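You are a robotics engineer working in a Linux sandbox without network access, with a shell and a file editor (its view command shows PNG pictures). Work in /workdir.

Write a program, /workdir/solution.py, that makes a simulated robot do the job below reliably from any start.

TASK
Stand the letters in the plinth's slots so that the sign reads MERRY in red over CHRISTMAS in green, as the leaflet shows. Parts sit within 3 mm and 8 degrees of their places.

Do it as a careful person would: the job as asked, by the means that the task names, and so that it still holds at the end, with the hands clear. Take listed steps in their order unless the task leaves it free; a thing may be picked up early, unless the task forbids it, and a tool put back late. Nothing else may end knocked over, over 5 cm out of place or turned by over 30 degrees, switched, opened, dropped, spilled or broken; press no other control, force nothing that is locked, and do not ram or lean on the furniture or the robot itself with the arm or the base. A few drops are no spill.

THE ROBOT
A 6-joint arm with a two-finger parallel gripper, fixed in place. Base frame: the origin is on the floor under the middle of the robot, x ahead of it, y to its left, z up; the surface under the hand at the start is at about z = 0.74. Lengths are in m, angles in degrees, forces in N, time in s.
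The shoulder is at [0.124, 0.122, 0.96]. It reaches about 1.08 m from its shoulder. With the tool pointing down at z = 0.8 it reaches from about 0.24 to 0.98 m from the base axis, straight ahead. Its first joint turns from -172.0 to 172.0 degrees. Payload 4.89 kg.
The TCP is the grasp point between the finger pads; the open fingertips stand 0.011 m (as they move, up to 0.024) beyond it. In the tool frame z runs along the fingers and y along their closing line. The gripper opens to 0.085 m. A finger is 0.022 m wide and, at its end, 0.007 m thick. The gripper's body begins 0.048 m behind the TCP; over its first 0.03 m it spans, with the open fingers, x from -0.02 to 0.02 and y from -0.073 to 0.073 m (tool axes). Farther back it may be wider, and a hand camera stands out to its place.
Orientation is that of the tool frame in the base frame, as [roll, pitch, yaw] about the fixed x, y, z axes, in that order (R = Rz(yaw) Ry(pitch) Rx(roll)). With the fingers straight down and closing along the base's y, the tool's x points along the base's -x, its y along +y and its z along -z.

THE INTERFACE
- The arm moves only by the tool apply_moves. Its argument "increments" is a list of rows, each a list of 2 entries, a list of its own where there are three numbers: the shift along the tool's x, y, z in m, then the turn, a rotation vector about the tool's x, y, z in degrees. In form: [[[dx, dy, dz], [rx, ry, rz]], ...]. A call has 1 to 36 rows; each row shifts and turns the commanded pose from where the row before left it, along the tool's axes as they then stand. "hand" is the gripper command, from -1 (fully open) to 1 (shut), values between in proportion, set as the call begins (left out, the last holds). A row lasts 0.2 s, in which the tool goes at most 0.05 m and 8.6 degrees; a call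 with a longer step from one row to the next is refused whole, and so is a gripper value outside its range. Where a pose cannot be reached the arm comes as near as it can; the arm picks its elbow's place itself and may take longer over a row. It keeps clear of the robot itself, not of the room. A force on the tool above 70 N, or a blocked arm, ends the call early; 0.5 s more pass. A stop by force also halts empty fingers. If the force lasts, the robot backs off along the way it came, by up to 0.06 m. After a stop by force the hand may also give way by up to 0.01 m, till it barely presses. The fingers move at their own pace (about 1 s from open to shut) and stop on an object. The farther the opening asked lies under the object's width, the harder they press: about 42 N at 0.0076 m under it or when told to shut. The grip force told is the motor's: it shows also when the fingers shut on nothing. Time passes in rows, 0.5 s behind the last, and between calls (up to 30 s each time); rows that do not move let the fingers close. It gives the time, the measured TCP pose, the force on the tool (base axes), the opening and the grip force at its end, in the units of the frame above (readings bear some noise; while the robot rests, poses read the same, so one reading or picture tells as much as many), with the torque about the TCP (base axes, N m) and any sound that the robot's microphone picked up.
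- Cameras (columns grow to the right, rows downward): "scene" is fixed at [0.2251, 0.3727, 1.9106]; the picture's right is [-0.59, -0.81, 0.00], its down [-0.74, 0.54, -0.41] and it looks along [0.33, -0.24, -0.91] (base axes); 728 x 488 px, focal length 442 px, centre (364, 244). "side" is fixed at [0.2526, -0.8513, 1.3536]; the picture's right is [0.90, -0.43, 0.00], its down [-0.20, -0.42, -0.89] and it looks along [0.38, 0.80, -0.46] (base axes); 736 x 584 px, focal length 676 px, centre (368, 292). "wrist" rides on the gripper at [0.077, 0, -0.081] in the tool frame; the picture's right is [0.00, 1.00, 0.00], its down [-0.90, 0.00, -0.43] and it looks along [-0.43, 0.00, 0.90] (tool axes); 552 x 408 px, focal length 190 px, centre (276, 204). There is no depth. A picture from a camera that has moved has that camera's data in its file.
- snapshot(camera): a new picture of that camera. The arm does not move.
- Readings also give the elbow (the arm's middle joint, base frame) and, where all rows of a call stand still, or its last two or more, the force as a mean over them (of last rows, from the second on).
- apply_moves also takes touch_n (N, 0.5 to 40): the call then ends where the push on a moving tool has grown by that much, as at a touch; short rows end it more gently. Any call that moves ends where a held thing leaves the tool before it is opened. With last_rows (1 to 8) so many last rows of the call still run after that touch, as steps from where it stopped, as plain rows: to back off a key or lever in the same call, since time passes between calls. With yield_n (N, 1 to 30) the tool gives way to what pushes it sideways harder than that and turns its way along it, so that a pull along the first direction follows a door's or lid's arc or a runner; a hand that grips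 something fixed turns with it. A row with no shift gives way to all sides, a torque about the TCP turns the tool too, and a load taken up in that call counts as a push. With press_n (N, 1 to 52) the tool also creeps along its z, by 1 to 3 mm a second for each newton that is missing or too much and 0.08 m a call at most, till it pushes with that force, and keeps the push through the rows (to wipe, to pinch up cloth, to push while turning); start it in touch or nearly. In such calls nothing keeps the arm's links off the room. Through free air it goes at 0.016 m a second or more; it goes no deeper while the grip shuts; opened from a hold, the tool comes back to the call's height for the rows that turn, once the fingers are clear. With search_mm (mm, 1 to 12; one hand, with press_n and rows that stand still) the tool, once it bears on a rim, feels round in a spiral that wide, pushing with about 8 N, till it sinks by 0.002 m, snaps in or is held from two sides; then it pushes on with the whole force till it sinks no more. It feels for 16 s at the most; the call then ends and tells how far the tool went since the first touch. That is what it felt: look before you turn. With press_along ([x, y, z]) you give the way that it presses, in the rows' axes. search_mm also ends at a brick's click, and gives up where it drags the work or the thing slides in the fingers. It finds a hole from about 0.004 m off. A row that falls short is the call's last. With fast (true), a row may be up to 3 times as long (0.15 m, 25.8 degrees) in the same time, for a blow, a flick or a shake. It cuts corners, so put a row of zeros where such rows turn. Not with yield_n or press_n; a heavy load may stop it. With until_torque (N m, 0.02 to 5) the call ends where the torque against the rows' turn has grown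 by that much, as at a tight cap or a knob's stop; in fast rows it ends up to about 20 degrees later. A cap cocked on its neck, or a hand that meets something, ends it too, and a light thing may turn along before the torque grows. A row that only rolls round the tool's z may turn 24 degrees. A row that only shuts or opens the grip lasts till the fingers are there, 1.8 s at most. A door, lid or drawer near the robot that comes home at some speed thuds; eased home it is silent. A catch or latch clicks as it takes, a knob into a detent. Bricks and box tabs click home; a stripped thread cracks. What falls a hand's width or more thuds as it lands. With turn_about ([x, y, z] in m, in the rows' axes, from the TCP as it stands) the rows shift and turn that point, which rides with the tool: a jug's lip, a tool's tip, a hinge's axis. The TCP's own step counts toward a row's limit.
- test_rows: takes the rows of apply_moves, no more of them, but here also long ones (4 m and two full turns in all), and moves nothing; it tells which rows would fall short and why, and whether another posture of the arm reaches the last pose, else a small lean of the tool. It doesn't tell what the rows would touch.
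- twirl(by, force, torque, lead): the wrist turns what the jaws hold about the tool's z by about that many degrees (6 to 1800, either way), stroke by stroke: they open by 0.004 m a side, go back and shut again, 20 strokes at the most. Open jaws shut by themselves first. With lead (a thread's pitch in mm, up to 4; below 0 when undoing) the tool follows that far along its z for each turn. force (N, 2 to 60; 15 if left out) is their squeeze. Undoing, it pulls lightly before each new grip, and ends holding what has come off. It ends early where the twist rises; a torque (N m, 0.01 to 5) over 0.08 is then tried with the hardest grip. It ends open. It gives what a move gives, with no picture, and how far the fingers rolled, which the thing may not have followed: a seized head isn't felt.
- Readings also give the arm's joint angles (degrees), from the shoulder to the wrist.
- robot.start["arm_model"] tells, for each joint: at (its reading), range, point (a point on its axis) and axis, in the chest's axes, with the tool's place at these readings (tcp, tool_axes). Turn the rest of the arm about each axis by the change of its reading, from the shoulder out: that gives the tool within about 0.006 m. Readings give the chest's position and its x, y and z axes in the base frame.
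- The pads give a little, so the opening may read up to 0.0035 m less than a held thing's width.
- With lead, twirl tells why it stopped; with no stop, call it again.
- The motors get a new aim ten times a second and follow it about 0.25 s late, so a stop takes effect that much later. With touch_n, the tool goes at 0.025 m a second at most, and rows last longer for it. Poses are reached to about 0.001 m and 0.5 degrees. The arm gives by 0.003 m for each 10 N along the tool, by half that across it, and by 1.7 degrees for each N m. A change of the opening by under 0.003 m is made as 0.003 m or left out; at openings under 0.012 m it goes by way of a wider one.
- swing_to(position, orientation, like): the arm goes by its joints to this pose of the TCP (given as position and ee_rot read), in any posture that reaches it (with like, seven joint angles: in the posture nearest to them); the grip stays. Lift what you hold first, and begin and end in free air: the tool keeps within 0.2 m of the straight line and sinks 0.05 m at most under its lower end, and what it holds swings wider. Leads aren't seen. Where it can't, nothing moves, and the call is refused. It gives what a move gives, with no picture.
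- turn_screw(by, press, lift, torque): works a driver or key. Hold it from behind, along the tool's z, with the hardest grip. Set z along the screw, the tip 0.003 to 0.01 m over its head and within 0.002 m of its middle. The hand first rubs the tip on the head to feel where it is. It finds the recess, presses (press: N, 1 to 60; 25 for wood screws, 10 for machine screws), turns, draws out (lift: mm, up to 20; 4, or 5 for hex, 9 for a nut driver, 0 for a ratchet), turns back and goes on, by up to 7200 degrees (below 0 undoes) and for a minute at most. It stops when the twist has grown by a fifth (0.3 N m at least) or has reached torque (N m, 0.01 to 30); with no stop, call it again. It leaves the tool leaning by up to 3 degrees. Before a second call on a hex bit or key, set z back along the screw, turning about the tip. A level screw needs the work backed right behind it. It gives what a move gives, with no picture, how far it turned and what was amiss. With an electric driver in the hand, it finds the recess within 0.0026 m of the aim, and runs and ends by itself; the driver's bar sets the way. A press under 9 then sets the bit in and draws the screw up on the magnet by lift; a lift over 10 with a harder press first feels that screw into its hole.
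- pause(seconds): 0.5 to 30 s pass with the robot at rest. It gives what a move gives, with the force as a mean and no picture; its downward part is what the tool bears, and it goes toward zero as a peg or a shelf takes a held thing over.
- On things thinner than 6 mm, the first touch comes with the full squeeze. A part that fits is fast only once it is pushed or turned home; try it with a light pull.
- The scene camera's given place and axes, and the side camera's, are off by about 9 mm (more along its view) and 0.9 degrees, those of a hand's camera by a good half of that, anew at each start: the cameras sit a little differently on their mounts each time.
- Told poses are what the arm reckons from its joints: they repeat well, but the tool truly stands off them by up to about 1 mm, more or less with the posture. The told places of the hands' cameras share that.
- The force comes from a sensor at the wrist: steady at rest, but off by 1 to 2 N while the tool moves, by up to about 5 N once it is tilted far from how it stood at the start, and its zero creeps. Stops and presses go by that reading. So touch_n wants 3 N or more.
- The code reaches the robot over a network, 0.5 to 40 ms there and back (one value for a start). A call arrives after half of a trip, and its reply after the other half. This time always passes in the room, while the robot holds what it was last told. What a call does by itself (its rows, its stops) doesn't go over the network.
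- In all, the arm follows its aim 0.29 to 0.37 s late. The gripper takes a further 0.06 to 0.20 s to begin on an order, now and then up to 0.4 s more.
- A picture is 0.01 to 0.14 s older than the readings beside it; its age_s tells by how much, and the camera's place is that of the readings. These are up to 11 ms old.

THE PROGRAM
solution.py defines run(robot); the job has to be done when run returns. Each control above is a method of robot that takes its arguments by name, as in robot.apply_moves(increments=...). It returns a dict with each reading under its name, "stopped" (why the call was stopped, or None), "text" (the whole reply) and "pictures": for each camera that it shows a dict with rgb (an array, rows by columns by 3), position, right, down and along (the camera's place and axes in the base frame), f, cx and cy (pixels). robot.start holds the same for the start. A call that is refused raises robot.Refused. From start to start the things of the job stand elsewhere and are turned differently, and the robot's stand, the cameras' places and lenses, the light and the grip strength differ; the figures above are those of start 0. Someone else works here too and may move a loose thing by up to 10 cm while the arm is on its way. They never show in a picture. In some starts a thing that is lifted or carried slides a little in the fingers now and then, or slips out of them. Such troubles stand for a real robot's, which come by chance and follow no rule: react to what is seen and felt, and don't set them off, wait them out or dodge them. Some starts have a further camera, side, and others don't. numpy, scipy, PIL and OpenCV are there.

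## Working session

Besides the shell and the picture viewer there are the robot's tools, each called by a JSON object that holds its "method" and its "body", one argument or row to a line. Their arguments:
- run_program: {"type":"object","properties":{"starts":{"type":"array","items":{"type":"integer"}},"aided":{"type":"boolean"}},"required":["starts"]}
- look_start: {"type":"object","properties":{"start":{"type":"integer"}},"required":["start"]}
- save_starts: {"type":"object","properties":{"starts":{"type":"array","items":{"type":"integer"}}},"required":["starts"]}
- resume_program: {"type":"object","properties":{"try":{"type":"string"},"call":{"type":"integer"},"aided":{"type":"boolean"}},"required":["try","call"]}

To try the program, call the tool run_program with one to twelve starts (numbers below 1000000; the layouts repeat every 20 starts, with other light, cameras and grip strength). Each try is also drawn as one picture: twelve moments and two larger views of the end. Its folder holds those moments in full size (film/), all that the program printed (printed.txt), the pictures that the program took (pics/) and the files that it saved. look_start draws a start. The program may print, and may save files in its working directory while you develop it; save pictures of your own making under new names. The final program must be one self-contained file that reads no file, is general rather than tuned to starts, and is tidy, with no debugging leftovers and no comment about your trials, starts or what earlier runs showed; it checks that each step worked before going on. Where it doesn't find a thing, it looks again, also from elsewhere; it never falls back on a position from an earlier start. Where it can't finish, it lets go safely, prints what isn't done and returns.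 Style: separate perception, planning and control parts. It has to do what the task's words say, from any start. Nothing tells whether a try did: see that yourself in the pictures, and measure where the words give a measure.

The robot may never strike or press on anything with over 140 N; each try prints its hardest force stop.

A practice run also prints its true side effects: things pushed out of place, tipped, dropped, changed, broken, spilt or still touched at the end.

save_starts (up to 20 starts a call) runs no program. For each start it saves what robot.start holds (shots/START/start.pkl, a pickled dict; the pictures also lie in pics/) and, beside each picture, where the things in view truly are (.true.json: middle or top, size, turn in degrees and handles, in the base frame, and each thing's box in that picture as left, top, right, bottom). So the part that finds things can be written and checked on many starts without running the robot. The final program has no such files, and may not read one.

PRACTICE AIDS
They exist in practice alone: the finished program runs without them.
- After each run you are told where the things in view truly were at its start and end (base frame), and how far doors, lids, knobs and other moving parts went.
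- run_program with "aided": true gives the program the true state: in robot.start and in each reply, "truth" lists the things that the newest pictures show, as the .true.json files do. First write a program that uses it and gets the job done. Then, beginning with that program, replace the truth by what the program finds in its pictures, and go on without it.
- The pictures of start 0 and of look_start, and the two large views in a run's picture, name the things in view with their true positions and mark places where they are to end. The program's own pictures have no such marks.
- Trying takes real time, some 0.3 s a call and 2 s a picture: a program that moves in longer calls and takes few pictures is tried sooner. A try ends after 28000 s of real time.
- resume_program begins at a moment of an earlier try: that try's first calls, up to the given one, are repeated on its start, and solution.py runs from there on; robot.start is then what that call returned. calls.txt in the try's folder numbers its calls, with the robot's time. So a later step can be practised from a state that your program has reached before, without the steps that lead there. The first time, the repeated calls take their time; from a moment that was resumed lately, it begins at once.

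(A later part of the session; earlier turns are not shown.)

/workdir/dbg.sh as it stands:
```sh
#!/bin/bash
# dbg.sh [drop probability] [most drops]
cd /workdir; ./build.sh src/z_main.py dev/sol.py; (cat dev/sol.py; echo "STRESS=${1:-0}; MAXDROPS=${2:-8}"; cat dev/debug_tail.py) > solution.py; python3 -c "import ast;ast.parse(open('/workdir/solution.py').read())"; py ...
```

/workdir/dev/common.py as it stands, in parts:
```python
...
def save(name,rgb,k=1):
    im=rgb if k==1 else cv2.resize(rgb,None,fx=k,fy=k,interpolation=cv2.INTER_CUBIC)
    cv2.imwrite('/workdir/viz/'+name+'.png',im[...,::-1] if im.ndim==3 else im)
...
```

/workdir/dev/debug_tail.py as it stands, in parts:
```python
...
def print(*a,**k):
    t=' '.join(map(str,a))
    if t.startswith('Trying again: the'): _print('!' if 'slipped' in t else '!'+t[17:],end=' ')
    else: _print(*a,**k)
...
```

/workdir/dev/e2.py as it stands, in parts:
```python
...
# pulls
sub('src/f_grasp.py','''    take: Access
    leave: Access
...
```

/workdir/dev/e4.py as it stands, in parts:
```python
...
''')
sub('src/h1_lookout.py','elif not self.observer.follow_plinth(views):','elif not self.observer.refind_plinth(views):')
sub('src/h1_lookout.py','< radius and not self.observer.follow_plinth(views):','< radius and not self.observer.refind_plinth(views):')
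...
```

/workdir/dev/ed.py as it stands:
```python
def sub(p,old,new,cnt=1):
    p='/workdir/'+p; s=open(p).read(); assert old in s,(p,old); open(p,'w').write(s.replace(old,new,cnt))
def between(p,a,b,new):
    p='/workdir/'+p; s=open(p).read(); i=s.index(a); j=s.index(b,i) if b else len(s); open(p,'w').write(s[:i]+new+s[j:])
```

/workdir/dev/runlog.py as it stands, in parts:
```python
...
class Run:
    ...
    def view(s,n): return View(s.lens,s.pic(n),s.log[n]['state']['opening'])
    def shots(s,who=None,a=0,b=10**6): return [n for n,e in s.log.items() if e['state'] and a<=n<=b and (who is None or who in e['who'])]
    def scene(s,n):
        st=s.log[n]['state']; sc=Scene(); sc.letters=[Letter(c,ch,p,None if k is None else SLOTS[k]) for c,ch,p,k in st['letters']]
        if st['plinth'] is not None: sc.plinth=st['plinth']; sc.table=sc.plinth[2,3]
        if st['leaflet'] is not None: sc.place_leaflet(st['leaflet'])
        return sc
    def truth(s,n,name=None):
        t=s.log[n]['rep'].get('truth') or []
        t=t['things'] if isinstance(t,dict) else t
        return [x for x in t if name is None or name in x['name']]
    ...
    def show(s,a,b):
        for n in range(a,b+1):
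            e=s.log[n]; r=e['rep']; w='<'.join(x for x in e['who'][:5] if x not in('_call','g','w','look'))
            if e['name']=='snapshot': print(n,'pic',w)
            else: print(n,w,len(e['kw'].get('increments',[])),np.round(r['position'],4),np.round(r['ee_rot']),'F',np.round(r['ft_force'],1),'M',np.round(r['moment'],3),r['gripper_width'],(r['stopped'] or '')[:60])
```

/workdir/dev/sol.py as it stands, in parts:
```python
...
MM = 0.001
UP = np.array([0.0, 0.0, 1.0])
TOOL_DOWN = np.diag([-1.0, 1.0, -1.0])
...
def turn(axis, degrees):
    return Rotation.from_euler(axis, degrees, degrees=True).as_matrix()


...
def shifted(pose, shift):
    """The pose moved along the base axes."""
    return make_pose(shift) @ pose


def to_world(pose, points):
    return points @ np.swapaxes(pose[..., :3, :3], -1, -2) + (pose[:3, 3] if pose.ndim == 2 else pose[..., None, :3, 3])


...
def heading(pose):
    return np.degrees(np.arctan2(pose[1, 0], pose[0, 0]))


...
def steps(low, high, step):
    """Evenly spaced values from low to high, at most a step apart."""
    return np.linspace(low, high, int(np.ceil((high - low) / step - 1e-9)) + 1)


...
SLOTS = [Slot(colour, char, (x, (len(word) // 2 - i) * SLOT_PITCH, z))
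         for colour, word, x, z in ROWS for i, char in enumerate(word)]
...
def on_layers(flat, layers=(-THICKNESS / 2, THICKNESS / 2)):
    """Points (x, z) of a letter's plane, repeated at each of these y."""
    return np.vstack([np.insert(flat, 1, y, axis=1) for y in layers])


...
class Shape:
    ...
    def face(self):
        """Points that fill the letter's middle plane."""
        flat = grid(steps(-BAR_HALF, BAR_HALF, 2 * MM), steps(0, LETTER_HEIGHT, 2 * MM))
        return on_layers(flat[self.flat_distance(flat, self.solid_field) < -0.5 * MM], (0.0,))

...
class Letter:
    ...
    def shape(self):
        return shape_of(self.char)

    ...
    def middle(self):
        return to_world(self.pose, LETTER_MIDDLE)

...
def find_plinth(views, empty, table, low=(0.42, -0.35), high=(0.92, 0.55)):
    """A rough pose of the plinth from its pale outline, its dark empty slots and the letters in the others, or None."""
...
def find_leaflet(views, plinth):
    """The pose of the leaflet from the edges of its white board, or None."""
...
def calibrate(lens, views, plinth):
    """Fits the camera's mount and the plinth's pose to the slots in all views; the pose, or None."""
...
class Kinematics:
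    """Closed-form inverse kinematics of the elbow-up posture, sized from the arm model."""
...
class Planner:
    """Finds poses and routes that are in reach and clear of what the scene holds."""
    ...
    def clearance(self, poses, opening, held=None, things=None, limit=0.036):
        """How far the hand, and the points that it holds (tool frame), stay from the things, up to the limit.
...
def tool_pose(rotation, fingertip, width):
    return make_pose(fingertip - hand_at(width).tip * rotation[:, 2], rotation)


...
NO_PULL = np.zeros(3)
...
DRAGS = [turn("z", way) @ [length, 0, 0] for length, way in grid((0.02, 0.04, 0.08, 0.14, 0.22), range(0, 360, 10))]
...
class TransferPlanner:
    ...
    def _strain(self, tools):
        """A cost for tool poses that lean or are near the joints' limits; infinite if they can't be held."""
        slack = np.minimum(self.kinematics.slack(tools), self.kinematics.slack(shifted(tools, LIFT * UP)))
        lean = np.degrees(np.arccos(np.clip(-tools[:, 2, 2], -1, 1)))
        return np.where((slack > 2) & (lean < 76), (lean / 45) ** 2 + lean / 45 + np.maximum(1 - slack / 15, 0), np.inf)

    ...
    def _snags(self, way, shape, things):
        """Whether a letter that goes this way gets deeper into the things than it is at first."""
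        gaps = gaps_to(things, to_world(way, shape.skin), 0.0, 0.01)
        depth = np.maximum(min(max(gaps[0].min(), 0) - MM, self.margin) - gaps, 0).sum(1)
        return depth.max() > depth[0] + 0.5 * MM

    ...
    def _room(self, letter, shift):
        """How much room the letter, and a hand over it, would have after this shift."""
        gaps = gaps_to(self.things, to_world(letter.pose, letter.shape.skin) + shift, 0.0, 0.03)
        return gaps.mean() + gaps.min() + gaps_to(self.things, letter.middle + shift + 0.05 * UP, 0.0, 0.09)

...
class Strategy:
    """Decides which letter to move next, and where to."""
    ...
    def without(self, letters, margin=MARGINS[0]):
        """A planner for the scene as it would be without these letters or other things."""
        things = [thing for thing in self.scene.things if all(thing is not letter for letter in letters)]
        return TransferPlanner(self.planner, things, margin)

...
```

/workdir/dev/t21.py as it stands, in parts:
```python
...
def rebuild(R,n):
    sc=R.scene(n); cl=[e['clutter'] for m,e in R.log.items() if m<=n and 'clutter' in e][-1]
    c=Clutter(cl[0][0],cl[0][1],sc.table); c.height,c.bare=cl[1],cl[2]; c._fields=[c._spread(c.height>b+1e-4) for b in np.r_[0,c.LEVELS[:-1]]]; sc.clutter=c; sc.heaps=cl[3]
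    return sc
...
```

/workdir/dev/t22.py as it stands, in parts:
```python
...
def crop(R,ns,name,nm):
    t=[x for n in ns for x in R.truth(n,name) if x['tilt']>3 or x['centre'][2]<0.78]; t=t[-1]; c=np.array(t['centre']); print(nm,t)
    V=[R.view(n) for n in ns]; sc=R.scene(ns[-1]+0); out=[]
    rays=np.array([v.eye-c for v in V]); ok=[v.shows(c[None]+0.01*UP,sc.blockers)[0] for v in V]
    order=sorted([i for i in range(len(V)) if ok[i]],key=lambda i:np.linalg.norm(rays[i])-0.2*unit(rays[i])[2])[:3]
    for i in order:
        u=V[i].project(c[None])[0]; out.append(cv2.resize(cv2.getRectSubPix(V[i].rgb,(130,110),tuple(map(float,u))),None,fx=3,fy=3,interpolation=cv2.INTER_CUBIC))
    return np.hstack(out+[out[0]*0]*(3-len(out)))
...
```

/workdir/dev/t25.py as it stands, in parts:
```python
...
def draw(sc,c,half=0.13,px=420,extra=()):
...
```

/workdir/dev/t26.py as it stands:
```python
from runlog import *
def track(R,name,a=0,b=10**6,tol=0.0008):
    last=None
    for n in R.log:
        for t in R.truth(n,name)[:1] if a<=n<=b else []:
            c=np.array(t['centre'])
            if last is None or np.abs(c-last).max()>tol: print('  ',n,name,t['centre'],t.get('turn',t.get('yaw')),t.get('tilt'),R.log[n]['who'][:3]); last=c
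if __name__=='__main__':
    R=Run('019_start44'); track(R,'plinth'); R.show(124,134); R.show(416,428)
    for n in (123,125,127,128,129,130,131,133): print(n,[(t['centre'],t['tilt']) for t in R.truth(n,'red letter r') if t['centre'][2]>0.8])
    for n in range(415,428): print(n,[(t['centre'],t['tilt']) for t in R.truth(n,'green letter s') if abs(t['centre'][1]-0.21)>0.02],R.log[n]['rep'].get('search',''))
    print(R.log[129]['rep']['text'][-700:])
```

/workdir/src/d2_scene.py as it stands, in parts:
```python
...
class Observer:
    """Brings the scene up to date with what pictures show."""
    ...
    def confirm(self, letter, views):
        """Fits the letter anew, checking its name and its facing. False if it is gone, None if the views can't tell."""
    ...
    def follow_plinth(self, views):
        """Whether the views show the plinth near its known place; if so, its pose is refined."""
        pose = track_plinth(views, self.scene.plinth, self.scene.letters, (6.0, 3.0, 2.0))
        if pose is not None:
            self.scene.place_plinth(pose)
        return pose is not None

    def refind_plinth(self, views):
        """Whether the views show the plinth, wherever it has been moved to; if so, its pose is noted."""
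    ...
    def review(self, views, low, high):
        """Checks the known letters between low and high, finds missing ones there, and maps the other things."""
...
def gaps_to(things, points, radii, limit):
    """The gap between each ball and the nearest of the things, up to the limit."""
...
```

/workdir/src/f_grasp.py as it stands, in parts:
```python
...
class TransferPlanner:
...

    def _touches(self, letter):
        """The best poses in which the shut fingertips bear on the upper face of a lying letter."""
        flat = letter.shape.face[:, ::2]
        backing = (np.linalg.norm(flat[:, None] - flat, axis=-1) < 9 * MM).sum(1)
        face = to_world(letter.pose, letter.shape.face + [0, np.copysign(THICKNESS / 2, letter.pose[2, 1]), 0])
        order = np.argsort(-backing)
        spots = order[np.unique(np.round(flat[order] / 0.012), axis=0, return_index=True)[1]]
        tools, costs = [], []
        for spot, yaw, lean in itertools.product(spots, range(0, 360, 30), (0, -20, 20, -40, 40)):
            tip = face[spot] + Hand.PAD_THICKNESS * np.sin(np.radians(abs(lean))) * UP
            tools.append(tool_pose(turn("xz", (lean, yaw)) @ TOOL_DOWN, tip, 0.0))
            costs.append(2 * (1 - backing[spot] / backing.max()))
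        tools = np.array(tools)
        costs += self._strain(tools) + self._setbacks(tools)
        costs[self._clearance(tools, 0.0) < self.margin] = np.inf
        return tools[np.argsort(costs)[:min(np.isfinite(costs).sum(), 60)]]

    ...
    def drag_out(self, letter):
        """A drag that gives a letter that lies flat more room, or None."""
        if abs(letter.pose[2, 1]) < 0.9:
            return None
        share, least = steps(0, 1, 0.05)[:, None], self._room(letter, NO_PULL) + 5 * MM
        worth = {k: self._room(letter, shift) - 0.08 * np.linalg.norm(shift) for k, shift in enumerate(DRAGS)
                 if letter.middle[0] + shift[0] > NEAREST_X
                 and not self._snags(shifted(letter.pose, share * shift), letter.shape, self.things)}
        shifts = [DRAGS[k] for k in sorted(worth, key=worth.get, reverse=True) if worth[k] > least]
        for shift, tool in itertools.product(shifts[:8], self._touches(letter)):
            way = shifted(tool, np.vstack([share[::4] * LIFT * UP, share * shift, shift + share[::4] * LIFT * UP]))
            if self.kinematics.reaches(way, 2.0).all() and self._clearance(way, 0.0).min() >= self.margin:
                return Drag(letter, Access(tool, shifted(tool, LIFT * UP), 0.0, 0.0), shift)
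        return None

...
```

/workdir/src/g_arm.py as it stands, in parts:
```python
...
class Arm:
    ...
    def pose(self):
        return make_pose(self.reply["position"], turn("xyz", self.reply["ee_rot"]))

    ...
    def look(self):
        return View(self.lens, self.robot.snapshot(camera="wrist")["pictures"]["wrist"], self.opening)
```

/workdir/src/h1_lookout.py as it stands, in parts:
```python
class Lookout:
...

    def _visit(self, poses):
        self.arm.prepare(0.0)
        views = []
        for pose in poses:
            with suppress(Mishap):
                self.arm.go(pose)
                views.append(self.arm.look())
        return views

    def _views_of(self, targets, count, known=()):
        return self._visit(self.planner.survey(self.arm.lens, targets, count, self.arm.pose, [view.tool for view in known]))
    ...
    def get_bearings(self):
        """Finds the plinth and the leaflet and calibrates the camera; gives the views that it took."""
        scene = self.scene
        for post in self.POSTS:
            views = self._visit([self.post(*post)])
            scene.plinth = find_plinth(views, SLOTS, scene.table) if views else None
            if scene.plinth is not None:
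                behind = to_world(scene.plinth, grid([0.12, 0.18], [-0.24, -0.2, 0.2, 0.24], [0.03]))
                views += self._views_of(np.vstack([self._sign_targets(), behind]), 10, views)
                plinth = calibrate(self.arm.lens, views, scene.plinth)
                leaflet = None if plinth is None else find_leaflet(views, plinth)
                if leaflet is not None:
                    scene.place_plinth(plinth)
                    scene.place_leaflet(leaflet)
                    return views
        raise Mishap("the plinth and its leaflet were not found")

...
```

{"method": "run_program", "body": {
  "starts": [46,49,52,56,57,59],
  "aided": true
}}

```text
start 46: the program ran to its end; ended at 1845 s after 894 calls; force stops 0; side effects: none; picture: runs/020_start46/film.png
truly, at the start (base frame, m): red letter m middle [0.835, 0.422, 0.776], turned -78.0 degrees; red letter e middle [0.496, 0.116, 0.776], turned 140.0 degrees; red letter r middle [0.532, 0.035, 0.776], turned 53.0 degrees; red letter r middle [0.569, -0.246, 0.782], turned -95.0 degrees; red letter y middle [0.879, -0.204, 0.776], turned 12.0 degrees; green letter c middle [0.466, 0.218, 0.776], turned 88.0 degrees; green letter h middle [0.87, 0.508, 0.776], turned -89.0 degrees; green letter r middle [0.777, -0.287, 0.759], turned -8.0 degrees; green letter i middle [0.421, -0.301, 0.776], turned -131.0 degrees; green letter s middle [0.746, 0.004, 0.776], turned -58.0 degrees; green letter t middle [0.523, 0.277, 0.776], turned -4.0 degrees; green letter m middle [0.345, 0.294, 0.776], turned -15.0 degrees; green letter a middle [0.85, -0.154, 0.776], turned 169.0 degrees; green letter s middle [0.773, 0.465, 0.776], turned -174.0 degrees; green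 letter n middle [0.524, 0.404, 0.782], turned -90.0 degrees; stepped sign plinth middle [0.634, 0.11, 0.781], turned -90.0 degrees
truly, at the end (base frame, m): red letter m middle [0.674, 0.202, 0.844], turned 90.0 degrees; red letter e middle [0.674, 0.156, 0.844], turned -90.0 degrees; red letter r middle [0.674, 0.064, 0.844], turned -90.0 degrees; red letter r middle [0.674, 0.11, 0.844], turned -90.0 degrees; red letter y middle [0.674, 0.018, 0.844], turned -90.0 degrees; green letter c middle [0.598, 0.294, 0.788], turned -90.0 degrees; green letter h middle [0.598, 0.248, 0.788], turned 90.0 degrees; green letter r middle [0.598, 0.202, 0.788], turned -90.0 degrees; green letter i middle [0.598, 0.156, 0.788], turned 90.0 degrees; green letter s middle [0.598, 0.11, 0.788], turned -90.0 degrees; green letter t middle [0.598, 0.064, 0.788], turned -90.0 degrees; green letter m middle [0.598, 0.018, 0.788], turned -90.0 degrees; green letter a middle [0.598, -0.028, 0.788], turned -90.0 degrees; green letter s middle [0.598, -0.074, 0.788], turned -90.0 degrees; stepped sign plinth middle [0.634, 0.11, 0.781], turned -90.0 degrees; green letter n middle [0.524, 0.404, 0.782], turned -90.0 degrees
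77 rM F0 DROP35/58; ! 113 rM>t E73/0 d-0.6,-0.2,3.0; 130 rM>t E38/45; 147 rM F0 DROP2/44; ! 183 rM F0; MOVED56 ! red E is not where it was. 226 rE F0; 245 rR F0; 265 rR F0; MOVED49 ! red Y is not where it was. 308 rY F0 DROP27/40; ! 348 gS>t F0; 360 rY>t E40/22; 377 rY>t E40/45; 394 rY F0 DROP15/76; ! 431 rY F0; 450 gC F0 DROP66/70; ! 487 gC>t F5; 505 gC F65 DROP66/75; ! 541 gC>t E40/0; 559 gC>t E40/45; 576 gC F0; 595 gH F30; 615 gR>t F19; 634 gR F0; 653 gI F0 DROP33/67; ! 689 gI F0; 708 gS F0 DROP12/62; ! 744 gS F0; 763 gT F0; 783 gM F0; 802 gA F15; 821 gS>t E73/0; 838 gS>t E40/45; 855 gS F0; The sign reads MERRY CHRISTMAS.
calls 894 cpu 81 t 1845.0

start 49: the program ran to its end; ended at 2106 s after 1040 calls; force stops 0; side effects: none; picture: runs/020_start49/film.png
truly, at the start (base frame, m): red letter m middle [0.731, 0.18, 0.776], turned 73.0 degrees; red letter e middle [0.415, -0.366, 0.776], turned -130.0 degrees; red letter r middle [0.448, -0.108, 0.776], turned 126.0 degrees; red letter r middle [0.901, -0.207, 0.776], turned 12.0 degrees; red letter y middle [0.801, -0.248, 0.776], turned -79.0 degrees; green letter c middle [0.808, 0.339, 0.776], turned 82.0 degrees; green letter h middle [0.798, 0.429, 0.776], turned -155.0 degrees; green letter r middle [0.739, -0.149, 0.776], turned -128.0 degrees; green letter i middle [0.645, -0.187, 0.776], turned 7.0 degrees; green letter s middle [0.544, 0.524, 0.776], turned 107.0 degrees; green letter t middle [0.608, 0.493, 0.776], turned -19.0 degrees; green letter m middle [0.359, 0.354, 0.776], turned 157.0 degrees; green letter a middle [0.792, -0.309, 0.776], turned -16.0 degrees; green letter s middle [0.513, 0.166, 0.776], turned 170.0 degrees; green letter n middle [0.524,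 0.354, 0.782], turned -90.0 degrees; stepped sign plinth middle [0.634, 0.06, 0.781], turned -90.0 degrees
truly, at the end (base frame, m): red letter m middle [0.674, 0.152, 0.844], turned -90.0 degrees; red letter e middle [0.674, 0.106, 0.844], turned -90.0 degrees; red letter r middle [0.674, 0.06, 0.844], turned -90.0 degrees; red letter r middle [0.674, 0.014, 0.844], turned -90.0 degrees; red letter y middle [0.674, -0.032, 0.844], turned 90.0 degrees; green letter c middle [0.598, 0.244, 0.788], turned -90.0 degrees; green letter h middle [0.598, 0.198, 0.788], turned -90.0 degrees; green letter r middle [0.598, 0.152, 0.788], turned -90.0 degrees; green letter i middle [0.598, 0.106, 0.788], turned -90.0 degrees; green letter s middle [0.598, 0.06, 0.788], turned -90.0 degrees; green letter t middle [0.598, 0.014, 0.788], turned 90.0 degrees; green letter m middle [0.598, -0.032, 0.788], turned 90.0 degrees; green letter a middle [0.598, -0.078, 0.788], turned 90.0 degrees; green letter s middle [0.598, -0.124, 0.788], turned -90.0 degrees; stepped sign plinth middle [0.634, 0.06, 0.781], turned -90.0 degrees; green letter n middle [0.524, 0.354, 0.782], turned -90.0 degrees
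MOVED88 ! red M is not where it was. MOVED31 ! red M is not where it was. 125 rM F0 DROP50/61; ! 165 gC>t F0 d-1.0,0.7,3.1; 177 rM>t E73/0; 194 rM>t E38/45; 211 rM F0; 230 rE F0; 249 rR F0; 269 rR F30 DROP74/145; ! 305 rR>t E40/0; 322 rR>t E31/45; 339 rR F0 DROP16/79; ! 375 rR>t E31/45; 392 rR F0 DROP18/49; ! 428 rR>t E31/45; ! red R could not be picked up. 460 rR>t E73/0; 478 rR>t E31/45; 495 rR F0; 514 rY F0 DROP4/33; ! 554 gA>t F0; 566 rY>t E40/0; 583 rY>t E40/45; 600 rY F0; 621 gC F0 DROP31/63; ! 657 gC>t E40/45; 674 gC F0 DROP9/25; ! 710 gC>t E40/0; 727 gC>t E40/45; 744 gC F0; 763 gH F0; 782 gR F0 DROP13/57; ! 818 gR>t E73/15; 836 gR>t E31/45; 853 gR F0; 872 gI F0; 893 gS F0; 912 gT F0; 931 gM F0; ! 963 gM F0; 982 gA F0; 1001 gS F0; The sign reads MERRY CHRISTMAS.
calls 1040 cpu 90 t 2106.4

start 52: the program ran to its end; ended at 2117 s after 1008 calls; force stops 0; side effects: none; picture: runs/020_start52/film.png
truly, at the start (base frame, m): red letter m middle [0.788, 0.075, 0.776], turned 38.0 degrees; red letter e middle [0.892, -0.266, 0.776], turned 68.0 degrees; red letter r middle [0.539, -0.218, 0.776], turned -166.0 degrees; red letter r middle [0.455, -0.367, 0.776], turned -172.0 degrees; red letter y middle [0.795, -0.09, 0.776], turned 173.0 degrees; green letter c middle [0.457, 0.19, 0.776], turned 133.0 degrees; green letter h middle [0.875, 0.25, 0.776], turned -164.0 degrees; green letter r middle [0.794, -0.147, 0.776], turned 60.0 degrees; green letter i middle [0.726, -0.228, 0.746], turned -90.0 degrees; green letter s middle [0.542, 0.082, 0.776], turned 86.0 degrees; green letter t middle [0.929, 0.312, 0.776], turned 144.0 degrees; green letter m middle [0.49, 0.32, 0.776], turned -46.0 degrees; green letter a middle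 [0.856, -0.346, 0.776], turned 93.0 degrees; green letter s middle [0.521, 0.238, 0.776], turned -21.0 degrees; red christmas t-shirt middle [0.675, -0.506, 0.782], its own corners (two of the hem, then the upper outer ends) [[0.668, -0.434, 0.746], [0.686, -0.504, 0.745], [0.575, -0.549, 0.745], [0.755, -0.453, 0.745]], the middle of its top edge [0.66, -0.564, 0.751], 18% lying open; dark letter holder middle [0.664, -0.32, 0.75], turned -90.0 degrees
truly, at the end (base frame, m): red letter m middle [0.724, 0.102, 0.844], turned 90.0 degrees; red letter e middle [0.724, 0.057, 0.844], turned -90.0 degrees; red letter r middle [0.724, -0.036, 0.844], turned -90.0 degrees; red letter r middle [0.724, 0.01, 0.844], turned -90.0 degrees; red letter y middle [0.724, -0.082, 0.844], turned -91.0 degrees; green letter c middle [0.648, 0.194, 0.788], turned -90.0 degrees; green letter h middle [0.648, 0.148, 0.788], turned -90.0 degrees; green letter r middle [0.648, 0.103, 0.788], turned -90.0 degrees; green letter i middle [0.648, 0.056, 0.788], turned 90.0 degrees; green letter s middle [0.648, -0.173, 0.788], turned -90.0 degrees; green letter t middle [0.648, -0.036, 0.788], turned 90.0 degrees; green letter m middle [0.648, -0.082, 0.788], turned 90.0 degrees; green letter a middle [0.648, -0.127, 0.788], turned -90.0 degrees; green letter s middle [0.648, 0.011, 0.788], turned -90.0 degrees; green letter n middle [0.574, 0.304, 0.782], turned -90.0 degrees; stepped sign plinth middle [0.684, 0.01, 0.781], turned -90.0 degrees
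MOVED40 ! red M is not where it was. 102 rM F0; 121 rE F15; 140 rR F0 DROP1/33; ! 177 rR F0; 197 rR>t E31/45; 215 rR F0; 234 rY F0; 253 gC F0; ! 286 gC F50 DROP47/55; ! 322 gC>t E73/0 d0.2,-0.1,2.9; 341 gC>t E40/45; 358 gC F0 DROP55/85; ! 394 gC>t F64 d0.0,-0.5,-2.5; 411 gC F41 d-0.1,0.1,-4.2; ! green C is not where it was. 455 gC>t E73/0; 472 gC>t E40/45; 489 gC F0 d-0.5,-0.1,3.0; 516 gH F0; 535 gR F0; 556 gI>t E73/15 d0.2,-0.3,2.2; 573 gI>t E8/45; 590 gI F0 DROP24/29; ! 626 gI>t E40/45; 643 gI>t E8/45; 660 gI F0 DROP51/74; ! 698 gI F0 DROP9/32; ! 735 gI F0 DROP45/76; ! 772 gI>t E8/45; 789 gI F0; MOVED69 ! green S is not where it was. 832 gS F0; 851 gT F15; 870 gM F0; ! arm was stopped on its way. 905 gM>t E38/30; 923 gM F0; 942 gA F0 d-0.1,-0.7,3.6; 968 gS F0; The sign reads MERRY CHRISTMAS.
calls 1008 cpu 99 t 2116.6

start 56: the program ran to its end; ended at 2389 s after 1225 calls; force stops 0; side effects: none; picture: runs/020_start56/film.png
truly, at the start (base frame, m): red letter m middle [0.557, 0.358, 0.776], turned 67.0 degrees; red letter e middle [0.883, -0.208, 0.776], turned 117.0 degrees; red letter r middle [0.534, -0.122, 0.746], turned -111.0 degrees; red letter r middle [0.684, -0.246, 0.782], turned -90.0 degrees; red letter y middle [1.005, -0.274, 0.776], turned 29.0 degrees; green letter c middle [0.615, 0.264, 0.776], turned -89.0 degrees; green letter h middle [0.565, 0.556, 0.776], turned 151.0 degrees; green letter r middle [0.549, -0.241, 0.776], turned 90.0 degrees; green letter i middle [0.978, -0.174, 0.776], turned -65.0 degrees; green letter s middle [0.904, 0.414, 0.776], turned -165.0 degrees; green letter t middle [0.651, 0.577, 0.776], turned 71.0 degrees; green letter m middle [0.582, 0.191, 0.776], turned -121.0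 degrees; green letter a middle [0.658, -0.127, 0.776], turned 5.0 degrees; green letter s middle [0.574, 0.3, 0.776], turned -89.0 degrees; green letter n middle [0.624, 0.404, 0.782], turned -90.0 degrees; pale letter holder middle [0.714, 0.44, 0.75], turned -90.0 degrees
truly, at the end (base frame, m): red letter m middle [0.887, 0.175, 0.759], turned 178.0 degrees; red letter e middle [0.774, 0.157, 0.844], turned -90.0 degrees; red letter r middle [0.774, 0.064, 0.844], turned -90.0 degrees; red letter r middle [0.774, 0.11, 0.844], turned -90.0 degrees; red letter y middle [0.774, 0.018, 0.844], turned 89.0 degrees; green letter c middle [0.698, 0.294, 0.788], turned -90.0 degrees; green letter h middle [0.698, 0.249, 0.788], turned 90.0 degrees; green letter r middle [0.698, 0.203, 0.788], turned -90.0 degrees; green letter i middle [0.698, 0.157, 0.788], turned -90.0 degrees; green letter s middle [0.698, 0.111, 0.788], turned -90.0 degrees; green letter t middle [0.698, 0.064, 0.788], turned 90.0 degrees; green letter m middle [0.698, 0.018, 0.788], turned -90.0 degrees; green letter a middle [0.698, -0.027, 0.788], turned 90.0 degrees; green letter s middle [0.698, -0.073, 0.788], turned -90.0 degrees; stepped sign plinth middle [0.734, 0.11, 0.781], turned -90.0 degrees; green letter n middle [0.624, 0.404, 0.782], turned -89.0 degrees
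77 rM F0 DROP57/62; ! 115 rM>t E73/3; ! red M could not be picked up. NOWAY red M; NOWAY red M; 198 rE F0 d0.3,-0.2,4.4; 223 rR F0; 244 rR>t E40/45; 261 rR F0 DROP26/37; ! 297 rR>t E40/30; 315 rR>t E31/45; 332 rR F0; MOVED51 ! red Y is not where it was. 375 rY F30; 394 gC F0 DROP2/15; ! 430 gC>t E73/0 d-0.3,1.1,2.7; 447 gC>t E40/45; ! 480 gC>t E40/45; 497 gC F0 DROP40/47; ! 533 gC>t E73/17; 550 gC>t E40/45; 567 gC F0 DROP22/43; ! 604 gC>t E40/45; 622 gC F0 DROP43/45; ! 658 gC>t E40/0 d-0.0,0.1,1.9; 675 gC>t E40/45; 
  [702] STOP go in row 7: the force on the tool changed by as much as was aske
692 gC F0; ! arm was stopped on its way. ! green C is not where it was. MOVED58 ! green H is not where it was. d0.1,0.1,23.4 779 gH F0 DROP1/47; ! 815 gH F48 DROP33/62; ! 851 gH>t E73/0; 868 gH>t E32/45; 886 gH F0; 905 gR F0; 924 gI F15; 943 gS F15; 962 gT F0; 981 gM F0; 1000 gA F0; 1019 gS F0;   check: empty ['red M', 'green C']
NOWAY red M; NOWAY red M; 1108 gC F20;   check: empty ['red M']
NOWAY red M; NOWAY red M;   check: empty ['red M']
Not in place: red M
calls 1225 cpu 104 t 2388.7

start 57: the program ran to its end; ended at 1808 s after 913 calls; force stops 0; side effects: none; picture: runs/020_start57/film.png
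truly, at the start (base frame, m): red letter m middle [0.582, 0.282, 0.776], turned -74.0 degrees; red letter e middle [0.634, -0.184, 0.782], turned -90.0 degrees; red letter r middle [0.484, -0.058, 0.776], turned 150.0 degrees; red letter r middle [0.911, -0.254, 0.776], turned 88.0 degrees; red letter y middle [0.784, -0.02, 0.776], turned 13.0 degrees; green letter c middle [0.471, 0.287, 0.776], turned -62.0 degrees; green letter h middle [0.583, 0.554, 0.776], turned 70.0 degrees; green letter r middle [0.977, -0.268, 0.776], turned 88.0 degrees; green letter i middle [0.512, -0.268, 0.776], turned -144.0 degrees; green letter s middle [0.834, 0.551, 0.776], turned 106.0 degrees; green letter t middle [0.573, 0.147, 0.776], turned 20.0 degrees; green letter m middle [0.535, 0.353, 0.776], turned 81.0 degrees; green letter a middle [0.867, -0.229, 0.776], turned -157.0 degrees; green letter s middle [0.787, 0.16, 0.776], turned -116.0 degrees; dark letter holder middle [0.664, -0.22, 0.75], turned -90.0 degrees; red letter o middle [0.754, -0.184, 0.782], turned -90.0 degrees
truly, at the end (base frame, m): red letter m middle [0.724, 0.203, 0.844], turned 90.0 degrees; red letter e middle [0.724, 0.156, 0.844], turned -90.0 degrees; red letter r middle [0.724, 0.064, 0.844], turned -90.0 degrees; red letter r middle [0.724, 0.111, 0.844], turned -90.0 degrees; red letter y middle [0.724, 0.019, 0.844], turned -90.0 degrees; green letter c middle [0.648, 0.294, 0.788], turned -90.0 degrees; green letter h middle [0.648, 0.248, 0.788], turned 90.0 degrees; green letter r middle [0.648, 0.203, 0.788], turned -90.0 degrees; green letter i middle [0.648, 0.156, 0.788], turned -91.0 degrees; green letter s middle [0.648, 0.111, 0.788], turned -90.0 degrees; green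 letter t middle [0.648, 0.065, 0.788], turned -90.0 degrees; green letter m middle [0.648, 0.019, 0.788], turned 90.0 degrees; green letter a middle [0.648, -0.027, 0.788], turned -90.0 degrees; green letter s middle [0.787, 0.16, 0.776], turned -116.0 degrees; stepped sign plinth middle [0.684, 0.11, 0.781], turned -90.0 degrees; red letter o middle [0.754, -0.184, 0.782], turned -90.0 degrees
78 rM F0; 97 rE F0 DROP10/43; ! 133 rE F0 DROP41/43; ! 169 rE F7 DROP8/10; ! 205 rE F10 DROP2/10; ! 241 rE F4; 260 rR F0 DROP29/37; !   [292] review: missing ['rR']
296 rR F0; ! arm was stopped on its way.   [326] review: missing ['rR']
334 rY>t F0; 346 rR>t E31/0 d-0.1,-0.1,2.0; 363 rR>t E31/45; 380 rR F0 DROP44/66; ! 416 rR>t E40/33; 433 rR F0; 454 rR>t E40/45; 471 rR F0; 490 rY F0; 510 gC F0 DROP22/30; ! 550 gM>t F0; 562 gC>t E40/0; 579 gC>t E40/45; 596 gC F0; 615 gH F0; 634 gR>t E31/15; 651 gR F0; ! 685 gR>t E40/0 d-0.0,-0.1,2.0; 702 gR>t E31/45; 719 gR F0; 738 gI F0; 757 gS F30; 777 gT>t E35/45; 794 gT F0; ! 827 gT F47; 846 gM F0; ! 879 gM F0; 898 gA F0; MOVED97 Traceback (most recent call last):
  File "solution.py", line 2540, in run
    try: _run(p)
         ~~~~^^^
  File "solution.py", line 2446, in run
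    job.build_sign()
    ~~~~~~~~~~~~~~^^
  File "solution.py", line 2395, in build_sign
    self._fill(slot)
    ~~~~~~~~~~^^^^^^
  File "solution.py", line 2410, in _fill
    dead_ends += letter is None or not self._advance(letter, slot)
                                       ~~~~~~~~~~~~~^^^^^^^^^^^^^^
  File "solution.py", line 2533, in _adv2
    r=_adv(s,letter,slot)
  File "solution.py", line 2417, in _advance
    self.lookout.inspect(letter)
    ~~~~~~~~~~~~~~~~~~~~^^^^^^^^
  File "solution.py", line 2173, in inspect
    shown = self.observer.confirm(letter, views)
  File "solution.py", line 1223, in confirm
    patches = self._patches(letter, views)
  File "solution.py", line 1206, in _patches
    patches = patches_of(views, letter.middle, letter.colour, 6, scene.blockers, scene.others(letter),
                         scene.heaps if letter.colour == "red" else None)
  File "solution.py", line 842, in patches_of
    worth[np.linalg.norm(rays, axis=1) > 0.65] = 0
          ~~~~~~~~~~~~~~^^^^^^^^^^^^^^
    return sqrt(add.reduce(s, axis=axis, keepdims=keepdims))
                ~~~~~~~~~~^^^^^^^^^^^^^^^^^^^^^^^^^^^^^^^^^
numpy.exceptions.AxisError: axis 1 is out of bounds for array of dimension 1
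calls 913 cpu 87 t 1808.0

start 59: the program ran to its end; ended at 1899 s after 940 calls; force stops 0; side effects: none; picture: runs/020_start59/film.png
truly, at the start (base frame, m): red letter m middle [0.776, 0.585, 0.776], turned 56.0 degrees; red letter e middle [0.563, -0.089, 0.758], turned -169.0 degrees; red letter r middle [0.483, -0.06, 0.776], turned 39.0 degrees; red letter r middle [0.51, -0.169, 0.776], turned 94.0 degrees; red letter y middle [0.92, -0.198, 0.776], turned -53.0 degrees; green letter c middle [0.498, 0.502, 0.776], turned 153.0 degrees; green letter h middle [0.465, 0.327, 0.776], turned 157.0 degrees; green letter r middle [0.469, -0.243, 0.776], turned -153.0 degrees; green letter i middle [0.575, -0.208, 0.782], turned -91.0 degrees; green letter s middle [0.512, 0.179, 0.776], turned 176.0 degrees; green letter t middle [0.902, 0.499, 0.776], turned 145.0 degrees; green letter m middle [0.785, 0.281, 0.776], turned 47.0 degrees; green letter a middle [0.859, -0.167, 0.755], turned -28.0 degrees; green letter s middle [0.563, 0.228, 0.776], turned 91.0 degrees; red christmas t-shirt middle [0.675, -0.356, 0.782], its own corners (two of the hem, then the upper outer ends) [[0.668, -0.284, 0.746], [0.686, -0.354, 0.745], [0.574, -0.399, 0.745], [0.755, -0.304, 0.745]], the middle of its top edge [0.66, -0.415, 0.751], 18% lying open; dark letter holder middle [0.666, -0.173, 0.75], turned -91.0 degrees
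truly, at the end (base frame, m): red letter m middle [0.724, 0.252, 0.844], turned -90.0 degrees; red letter e middle [0.724, 0.206, 0.844], turned -90.0 degrees; red letter r middle [0.724, 0.114, 0.844], turned -90.0 degrees; red letter r middle [0.724, 0.16, 0.844], turned -90.0 degrees; red letter y middle [0.724, 0.068, 0.844], turned 90.0 degrees; green letter c middle [0.648, 0.344, 0.788], turned -90.0 degrees; green letter h middle [0.648, 0.298, 0.788], turned 90.0 degrees; green letter r middle [0.648, 0.252, 0.788], turned -90.0 degrees; green letter i middle [0.648, 0.206, 0.788], turned 91.0 degrees; green letter s middle [0.648, -0.024, 0.788], turned -90.0 degrees; green letter t middle [0.648, 0.114, 0.788], turned 90.0 degrees; green letter m middle [0.648, 0.068, 0.788], turned -90.0 degrees; green letter a middle [0.648, 0.022, 0.788], turned -90.0 degrees; green letter s middle [0.648, 0.16, 0.788], turned -90.0 degrees; stepped sign plinth middle [0.684, 0.16, 0.781], turned -90.0 degrees; red letter o middle [0.756, -0.138, 0.782], turned -91.0 degrees
MOVED77 ! red M is not where it was. 102 rM F0; 121 rE>t F35; 138 rE F0; 158 rR F0; 180 rR F0; MOVED18 ! red Y is not where it was. 224 rY F0 DROP26/47; ! 261 rY F0 DROP10/29; ! 298 rY>t E40/45; 315 rY F0 DROP62/69; ! 351 gC F0; 370 gH F0 DROP20/27; ! 406 gH>t E32/5; 423 gH>t E32/30; ! 456 gH>t E32/45; 473 gH F0 DROP32/68; ! 510 gH F0 d-0.2,-0.4,-2.2; 533 gR F0 DROP22/54; ! 569 gR>t E40/0; ! green R could not be picked up. 601 gR>t E31/45; 618 gR F0 DROP27/39; ! 655 gR>t E73/0; 672 gR>t E40/45; 689 gR F0 DROP37/39; ! 726 gI F0 d-0.9,-2.0,0.7; 747 gS F0; 767 gT>t E40/15; 784 gT F0; ! 817 gT F47; 836 gM F0 d-0.3,-0.7,2.5; 864 gA>t F1; 881 gA F60; 900 gS F0; The sign reads MERRY CHRISTMAS.
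calls 940 cpu 89 t 1899.3
```

```bash
cd /workdir/dev; export OMP_NUM_THREADS=1 OPENBLAS_NUM_THREADS=1; python3 -c "
from t26 import *
for name,a,b in (('020_start52',870,886),('020_start56',692,712),('020_start57',296,306),('020_start57',905,913)):
    R=Run(name); print(name)
    for n in range(a,b+1):
        r=R.log[n]['rep']; msg=r.get('out of reach, approached as far as the arm can')
        if msg or r.get('stopped') or n>904: R.show(n,n); msg and print('    ',msg[:150],r['joint angles'])
"; sed -n '/^def patches_of/,/^def /p' ../src/d1_letters.py
```

```text
020_start52
879 follow<go<_hv2<carry_out 25 [0.5713 0.1168 0.9487] [ 180.    0. -157.] F [-0.6  1.1 -0.9] M [-0.18 -0.08  0.03] 0.0 stopped in row 14: the held thing left the tool; the command
020_start56
702 follow<go<_carry<_insert 7 [0.6979 0.3004 0.8493] [-180.    0.  -90.] F [ 0.3 -1.3  0.5] M [ 0.14 -0.01 -0.03] 0.0119 stopped in row 7: the force on the tool changed by as much a
704 follow<_put_down<let_go<_advance 14 [0.505  0.0486 0.8247] [-180.   -0. -150.] F [-0.6 -0.8  1.3] M [ 0.11  0.01 -0.04] 0.0119 stopped in row 12: the force on the tool changed by as much 
020_start57
304 follow<go<_hv2<carry_out 20 [ 0.8147 -0.069   0.9261] [-180.    0.  180.] F [-0.4  0.  -1.3] M [ 0.04 -0.07 -0.02] 0.0 stopped in row 16: the held thing left the tool; the command
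020_start57
905 follow<_lift<_take<carry_out 8 [ 0.8674 -0.2295  0.8257] [ 180.    0. -157.] F [-0.5 -0.5 -0.6] M [ 0.1  -0.1  -0.05] 0.012 
906 follow<go<_carry<_carry_over 14 [ 0.6477 -0.0277  0.8918] [180.   0. -90.] F [ 0.3 -0.3 -0.9] M [ 0.06  0.   -0.02] 0.012 
907 pic _aim_anew<_insert<_hv2<carry_out
908 follow<go<_carry<_insert 7 [ 0.6477 -0.0277  0.8366] [-180.    0.  -90.] F [-0.5 -0.8 -0.4] M [ 0.13 -0.11 -0.01] 0.012 
909 pic _aim_anew<_insert<_hv2<carry_out
910 follow<_push_home<_insert<_hv2 22 [ 0.648  -0.0279  0.8074] [-180.    0.  -90.] F [ 0.8 -1.  -0.5] M [-0.04  0.   -0.01] 0.012 stopped in row 22: the force on the tool changed by as much 
911 set_opening<_release<_r2<_insert 2 [ 0.648  -0.0279  0.8074] [-180.    0.  -90.] F [ 0.5 -0.5  0.1] M [ 0.07  0.03 -0.01] 0.0304 
912 follow<_release<_r2<_insert 6 [ 0.6481 -0.0279  0.8614] [180.   0. -90.] F [ 0.4  0.2 -1. ] M [-0.04  0.04 -0.03] 0.0304 
913 set_opening<prepare<_visit<inspect 2 [ 0.6481 -0.0279  0.8613] [180.   0. -90.] F [ 0.3  0.2 -0.9] M [-0.03  0.02 -0.04] 0.0 
def patches_of(views, centre, colour, count, blockers=(), others=(), cloud=None):
    """Patches from the views that show the place best and from different sides."""
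    around = centre + grid(*[(-0.015, 0.015)] * 3)
    rays = np.array([view.eye - centre for view in views])
    worth = np.array([view.shows(around, blockers).mean() for view in views]) ** 2 / (dot(rays, rays) + 0.01)
    worth[np.linalg.norm(rays, axis=1) > 0.65] = 0
    patches = []
    while len(patches) < count and worth.max() > 0.3:
        best = worth.argmax()
        patches.append(Patch(views[best], centre, colour, blockers, others, cloud))
        worth *= 1 - 0.6 * ramp(unit(rays) @ unit(rays[best]), 0.85, 1.0)
        worth[best] = 0
    return patches


def robust_solve(rows, values, weights, scale):
```

```bash
cd /workdir/dev && export OMP_NUM_THREADS=1 OPENBLAS_NUM_THREADS=1; python3 -c "
from t22 import *
from t25 import draw
from t26 import track
R=Run('020_start56'); track(R,'red letter m',80,200,0.002)
a=crop(R,R.shots(None,140,197),'red letter m','56'); sc=rebuild(R,R.shots(None,197)[0]); L=[l for l in sc.letters if str(l)=='red M'][0]; print(L.pose.round(3))
save('a',np.hstack([a,draw(sc,L.middle,px=330)]))
"
```

```text
   80 red letter m [0.557, 0.358, 0.776] 67.0 0 ['_call', 'follow', 'go']
   85 red letter m [0.557, 0.357, 0.806] 67.0 0 ['_call', 'follow', '_lift']
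   86 red letter m [0.764, 0.208, 0.916] -98.0 0 ['_call', 'follow', 'go']
   87 red letter m [0.773, 0.205, 0.858] -90.0 8 ['_call', 'follow', '_hv2']
   88 red letter m [0.874, 0.143, 0.764] -169.0 97 ['_call', 'follow', 'rise']
   89 red letter m [0.874, 0.148, 0.759] 180.0 91 ['_call', 'set_opening', '_hv2']
   120 red letter m [0.882, 0.161, 0.759] 178.0 92 ['_call', 'set_opening', '_take']
   121 red letter m [0.88, 0.175, 0.761] 180.0 91 ['_call', 'set_opening', '_take']
   123 red letter m [0.887, 0.175, 0.759] 178.0 91 ['_call', 'set_opening', '_take']
56 {'name': 'red letter m', 'centre': [0.887, 0.175, 0.759], 'size': [0.04, 0.013, 0.073], 'yaw': 178.0, 'tilt': 91, 'foot_top_z': [0.739, 0.779]}
[[-0.61  -0.791  0.05   0.885]
 [ 0.048  0.026  0.999  0.139]
 [-0.791  0.611  0.022  0.756]
 [ 0.     0.     0.     1.   ]]
```

View /workdir/viz/a.png

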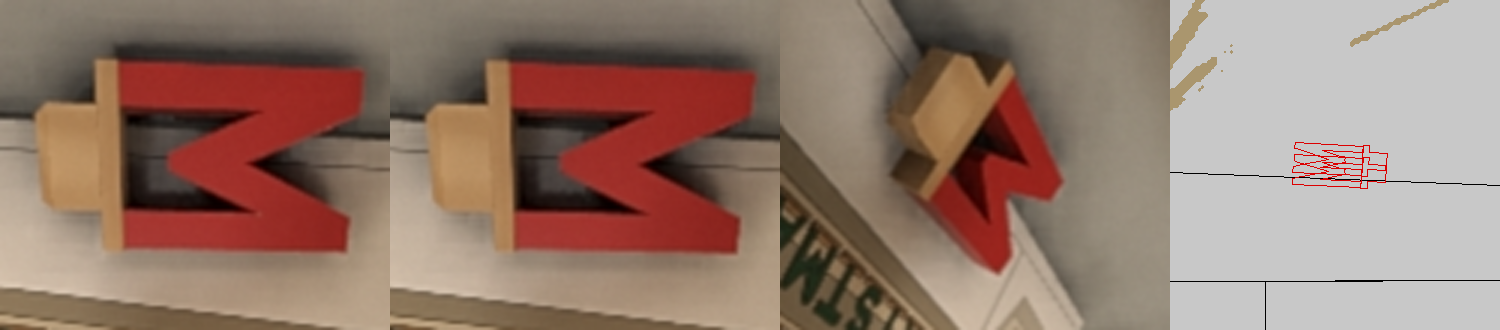

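```bash
cd /workdir/dev && export OMP_NUM_THREADS=1 OPENBLAS_NUM_THREADS=1; cat > e.py <<'EOF'
from ed import *
F='src/f_grasp.py'
between(F,"    def _touches(self, letter):","        tools, costs = [], []",'''    def _touches(self, letter):
        """The best poses in which the shut fingertips bear on the letter from above."""
        points = to_world(letter.pose, on_layers(letter.shape.face[:, ::2]))
        under = np.linalg.norm((points[:, None] - points)[..., :2], axis=-1) < 9 * MM
        tops = np.column_stack([points[:, :2], (under * points[:, 2]).max(1)])
        backing = (under & (points[:, 2] > tops[:, 2:] - 2 * MM)).sum(1)
        order = np.argsort(-backing)
        spots = order[np.unique(np.round(tops[order, :2] / 0.01), axis=0, return_index=True)[1]]
''')
sub(F,"tip = face[spot] +","tip = tops[spot] +")
sub(F,'''        """A drag that gives a letter that lies flat more room, or None."""
        if abs(letter.pose[2, 1]) < 0.9:''','''        """A drag that gives a letter that lies or leans more room, or None."""
        if letter.tilt < 30:''')
sub('src/d1_letters.py',"rays = np.array([view.eye - centre for view in views])","rays = np.reshape([view.eye - centre for view in views], (-1, 3))")
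sub('src/d1_letters.py',"while len(patches) < count and worth.max() > 0.3:","while len(patches) < count and (worth > 0.3).any():")
EOF
python3 e.py; cd ..; ./dbg.sh; cd dev; python3 t21.py 020_start56 197 rM 2>/dev/null | tr '\n' '|'; python3 -c "
from t26 import *
from t21 import rebuild
R=Run('020_start56'); track(R,'green letter c',690,790,0.003)
for n in R.shots(None,704,780):
    L=[l for l in R.scene(n).letters if str(l)=='green C']; d=[(l.middle.round(3).tolist(),round(l.tilt),bool(l.slot)) for l in L]
    if d!=globals().get('last'): print(n,R.log[n]['who'][1:4],d); last=d
sc=rebuild(R,R.shots(None,197)[0]); O=Observer(sc); c=np.array([0.6,0.1])
for nm,f in dict(confirm=lambda:O.confirm(sc.letters[0],[]),follow=lambda:O.follow_plinth([]),refind=lambda:O.refind_plinth([]),review=lambda:O.review([],c-.16,c+.16),cal=lambda:calibrate(R.lens,[],sc.plinth),leaf=lambda:find_leaflet([],sc.plinth)).items():
    try: print(nm,f())
    except Exception as e: print(nm,'ERR',repr(e)[:80])
"
```

```text
[0.8867 0.1792 0.7571] 88.71365607587872|None 0|None 0|None 0|None 1|None 1|None 1|None 1|None 2|None 2|None 2|None 2|None 2|   690 green letter c [0.501, 0.045, 0.776] -150.0 0 ['look', '_visit', 'inspect']
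   699 green letter c [0.503, 0.046, 0.784] -150.0 21 ['_call', 'follow', '_lift']
   700 green letter c [0.699, 0.296, 0.851] -90.0 21 ['_call', 'follow', 'go']
   702 green letter c [0.698, 0.296, 0.801] -90.0 21 ['_call', 'follow', 'go']
   703 green letter c [0.502, 0.046, 0.814] -150.0 21 ['_call', 'follow', 'go']
   704 green letter c [0.502, 0.046, 0.777] -150.0 21 ['_call', 'follow', '_put_down']
   705 green letter c [0.457, 0.02, 0.759] 30.0 94 ['_call', 'set_opening', '_release']
709 ['_visit', '_views_of', 'search'] [([0.5, 0.046, 0.78], 0, False)]
733 ['_visit', '_views_of', 'search'] []
753 ['_visit', 'inspect', '_advance'] [([0.454, 0.019, 0.759], 94, False)]
confirm None
follow ERR ValueError('not enough values to unpack (expected 4, got 0)')
refind ERR AttributeError("'float' object has no attribute 'reshape'")
review ERR TypeError("'NoneType' object is not subscriptable")
cal None
leaf ERR AttributeError("'float' object has no attribute 'reshape'")
```

```bash
cd /workdir/dev && export OMP_NUM_THREADS=1 OPENBLAS_NUM_THREADS=1; cat > e.py <<'EOF'
from ed import *
L='src/h1_lookout.py'
sub(L,'''    def _visit(self, poses):
''','''    def _visit(self, poses):
        """Views from those of the poses that the arm can get to, or else one from where it is."""
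''')
sub(L,"        return views\n\n    def _views_of","        return views or [self.arm.look()]\n\n    def _views_of")
sub(L,"find_plinth(views, SLOTS, scene.table) if views else None","find_plinth(views, SLOTS, scene.table)")
sub('src/d1_letters.py',"rays = np.reshape([view.eye - centre for view in views], (-1, 3))","rays = np.array([view.eye - centre for view in views])")
EOF
python3 e.py; cd ..; ./dbg.sh; cd dev; python3 -c "
from t21 import *
R=Run('020_start56'); sc=rebuild(R,R.shots(None,197)[0]); St=Strategy(Planner(Kinematics(R.start),sc)); L=[l for l in sc.letters if str(l)=='red M'][0]
T=St.without([L],0.5*MM); print(len(T._touches(L)),T._room(L,NO_PULL)); share=steps(0,1,.05)[:,None]
ok=[(round(T._room(L,s),3),(s[:2]*1000).round().tolist()) for s in DRAGS if not T._snags(shifted(L.pose,share*s),L.shape,T.things)]; print(len(ok),sorted(ok)[-8:])
print(gaps_to(T.things,to_world(L.pose,L.shape.skin),0.,.01).min(),sc.leaflet[:3,3],heading(sc.leaflet),R.truth(1,'leaflet'),[R.truth(n,'leaflet') for n in range(100,200) if R.truth(n,'leaflet')][-1:])
c=L.middle+0.02*UP
for yaw in (0,90,180,270):
  for lean in (0,-20,20):
    t=tool_pose(turn('xz',(lean,yaw))@TOOL_DOWN,c-[0.008,0,0],0.); print(yaw,lean,T._strain(t[None]).round(1),[round(float(T.planner.clearance(t,0.,things=[b]))*1000) for b in sc.blockers+sc.fixtures])
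# one useless view
v=R.view(R.shots()[20]); O=Observer(sc); c=np.array([0.3,-0.6])
for nm,f in dict(confirm=lambda:O.confirm(sc.letters[0],[v]),follow=lambda:O.follow_plinth([v]),refind=lambda:O.refind_plinth([v]),review=lambda:O.review([v],c-.16,c+.16),review2=lambda:O.review([v],c-2.16,c-1.84),cal=lambda:calibrate(R.lens,[v],sc.plinth),leaf=lambda:find_leaflet([v],sc.plinth)).items():
    try: print(nm,str(f())[:20])
    except Exception as e: print(nm,'ERR',repr(e)[:80])
"
```

```text
60 0.02701361572451561
7 [(np.float64(0.023), [3.0, -20.0]), (np.float64(0.024), [-0.0, -80.0]), (np.float64(0.024), [3.0, 20.0]), (np.float64(0.026), [-0.0, -40.0]), (np.float64(0.026), [-0.0, -20.0]), (np.float64(0.028), [0.0, 20.0]), (np.float64(0.028), [0.0, 40.0])]
-0.000818163371283652 [0.8747 0.1421 0.7395] -2.0 [] [[{'name': 'leaflet', 'centre': [0.984, 0.137, 0.873], 'size': [0.42, 0.193, 0.265], 'yaw': -94.0, 'tilt': 0, 'foot_top_z': [0.74, 1.005]}]]
0 0 [0.] [36, 36, 7, 35, 36, 36, 23]
0 -20 [0.6] [36, 36, 6, 32, 36, 36, 23]
0 20 [0.6] [36, 36, 6, 32, 36, 36, 20]
90 0 [0.] [36, 36, 4, 35, 36, 36, 24]
90 -20 [0.6] [36, 10, 12, 33, 36, 36, 36]
90 20 [inf] [36, 36, -7, 32, 36, 36, -3]
180 0 [inf] [36, 36, -16, 35, 36, 36, -10]
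180 -20 [inf] [36, 36, -21, 32, 36, 36, -17]
180 20 [1.3] [36, 36, -19, 32, 36, 36, -14]
270 0 [0.] [36, 36, 4, 35, 36, 36, 24]
270 -20 [inf] [36, 36, -7, 32, 36, 36, -3]
270 20 [0.6] [36, 10, 12, 33, 36, 36, 36]
confirm None
follow False
refind False
review None
review2 None
cal None
leaf [[ 0.9994  0.0349  0
```

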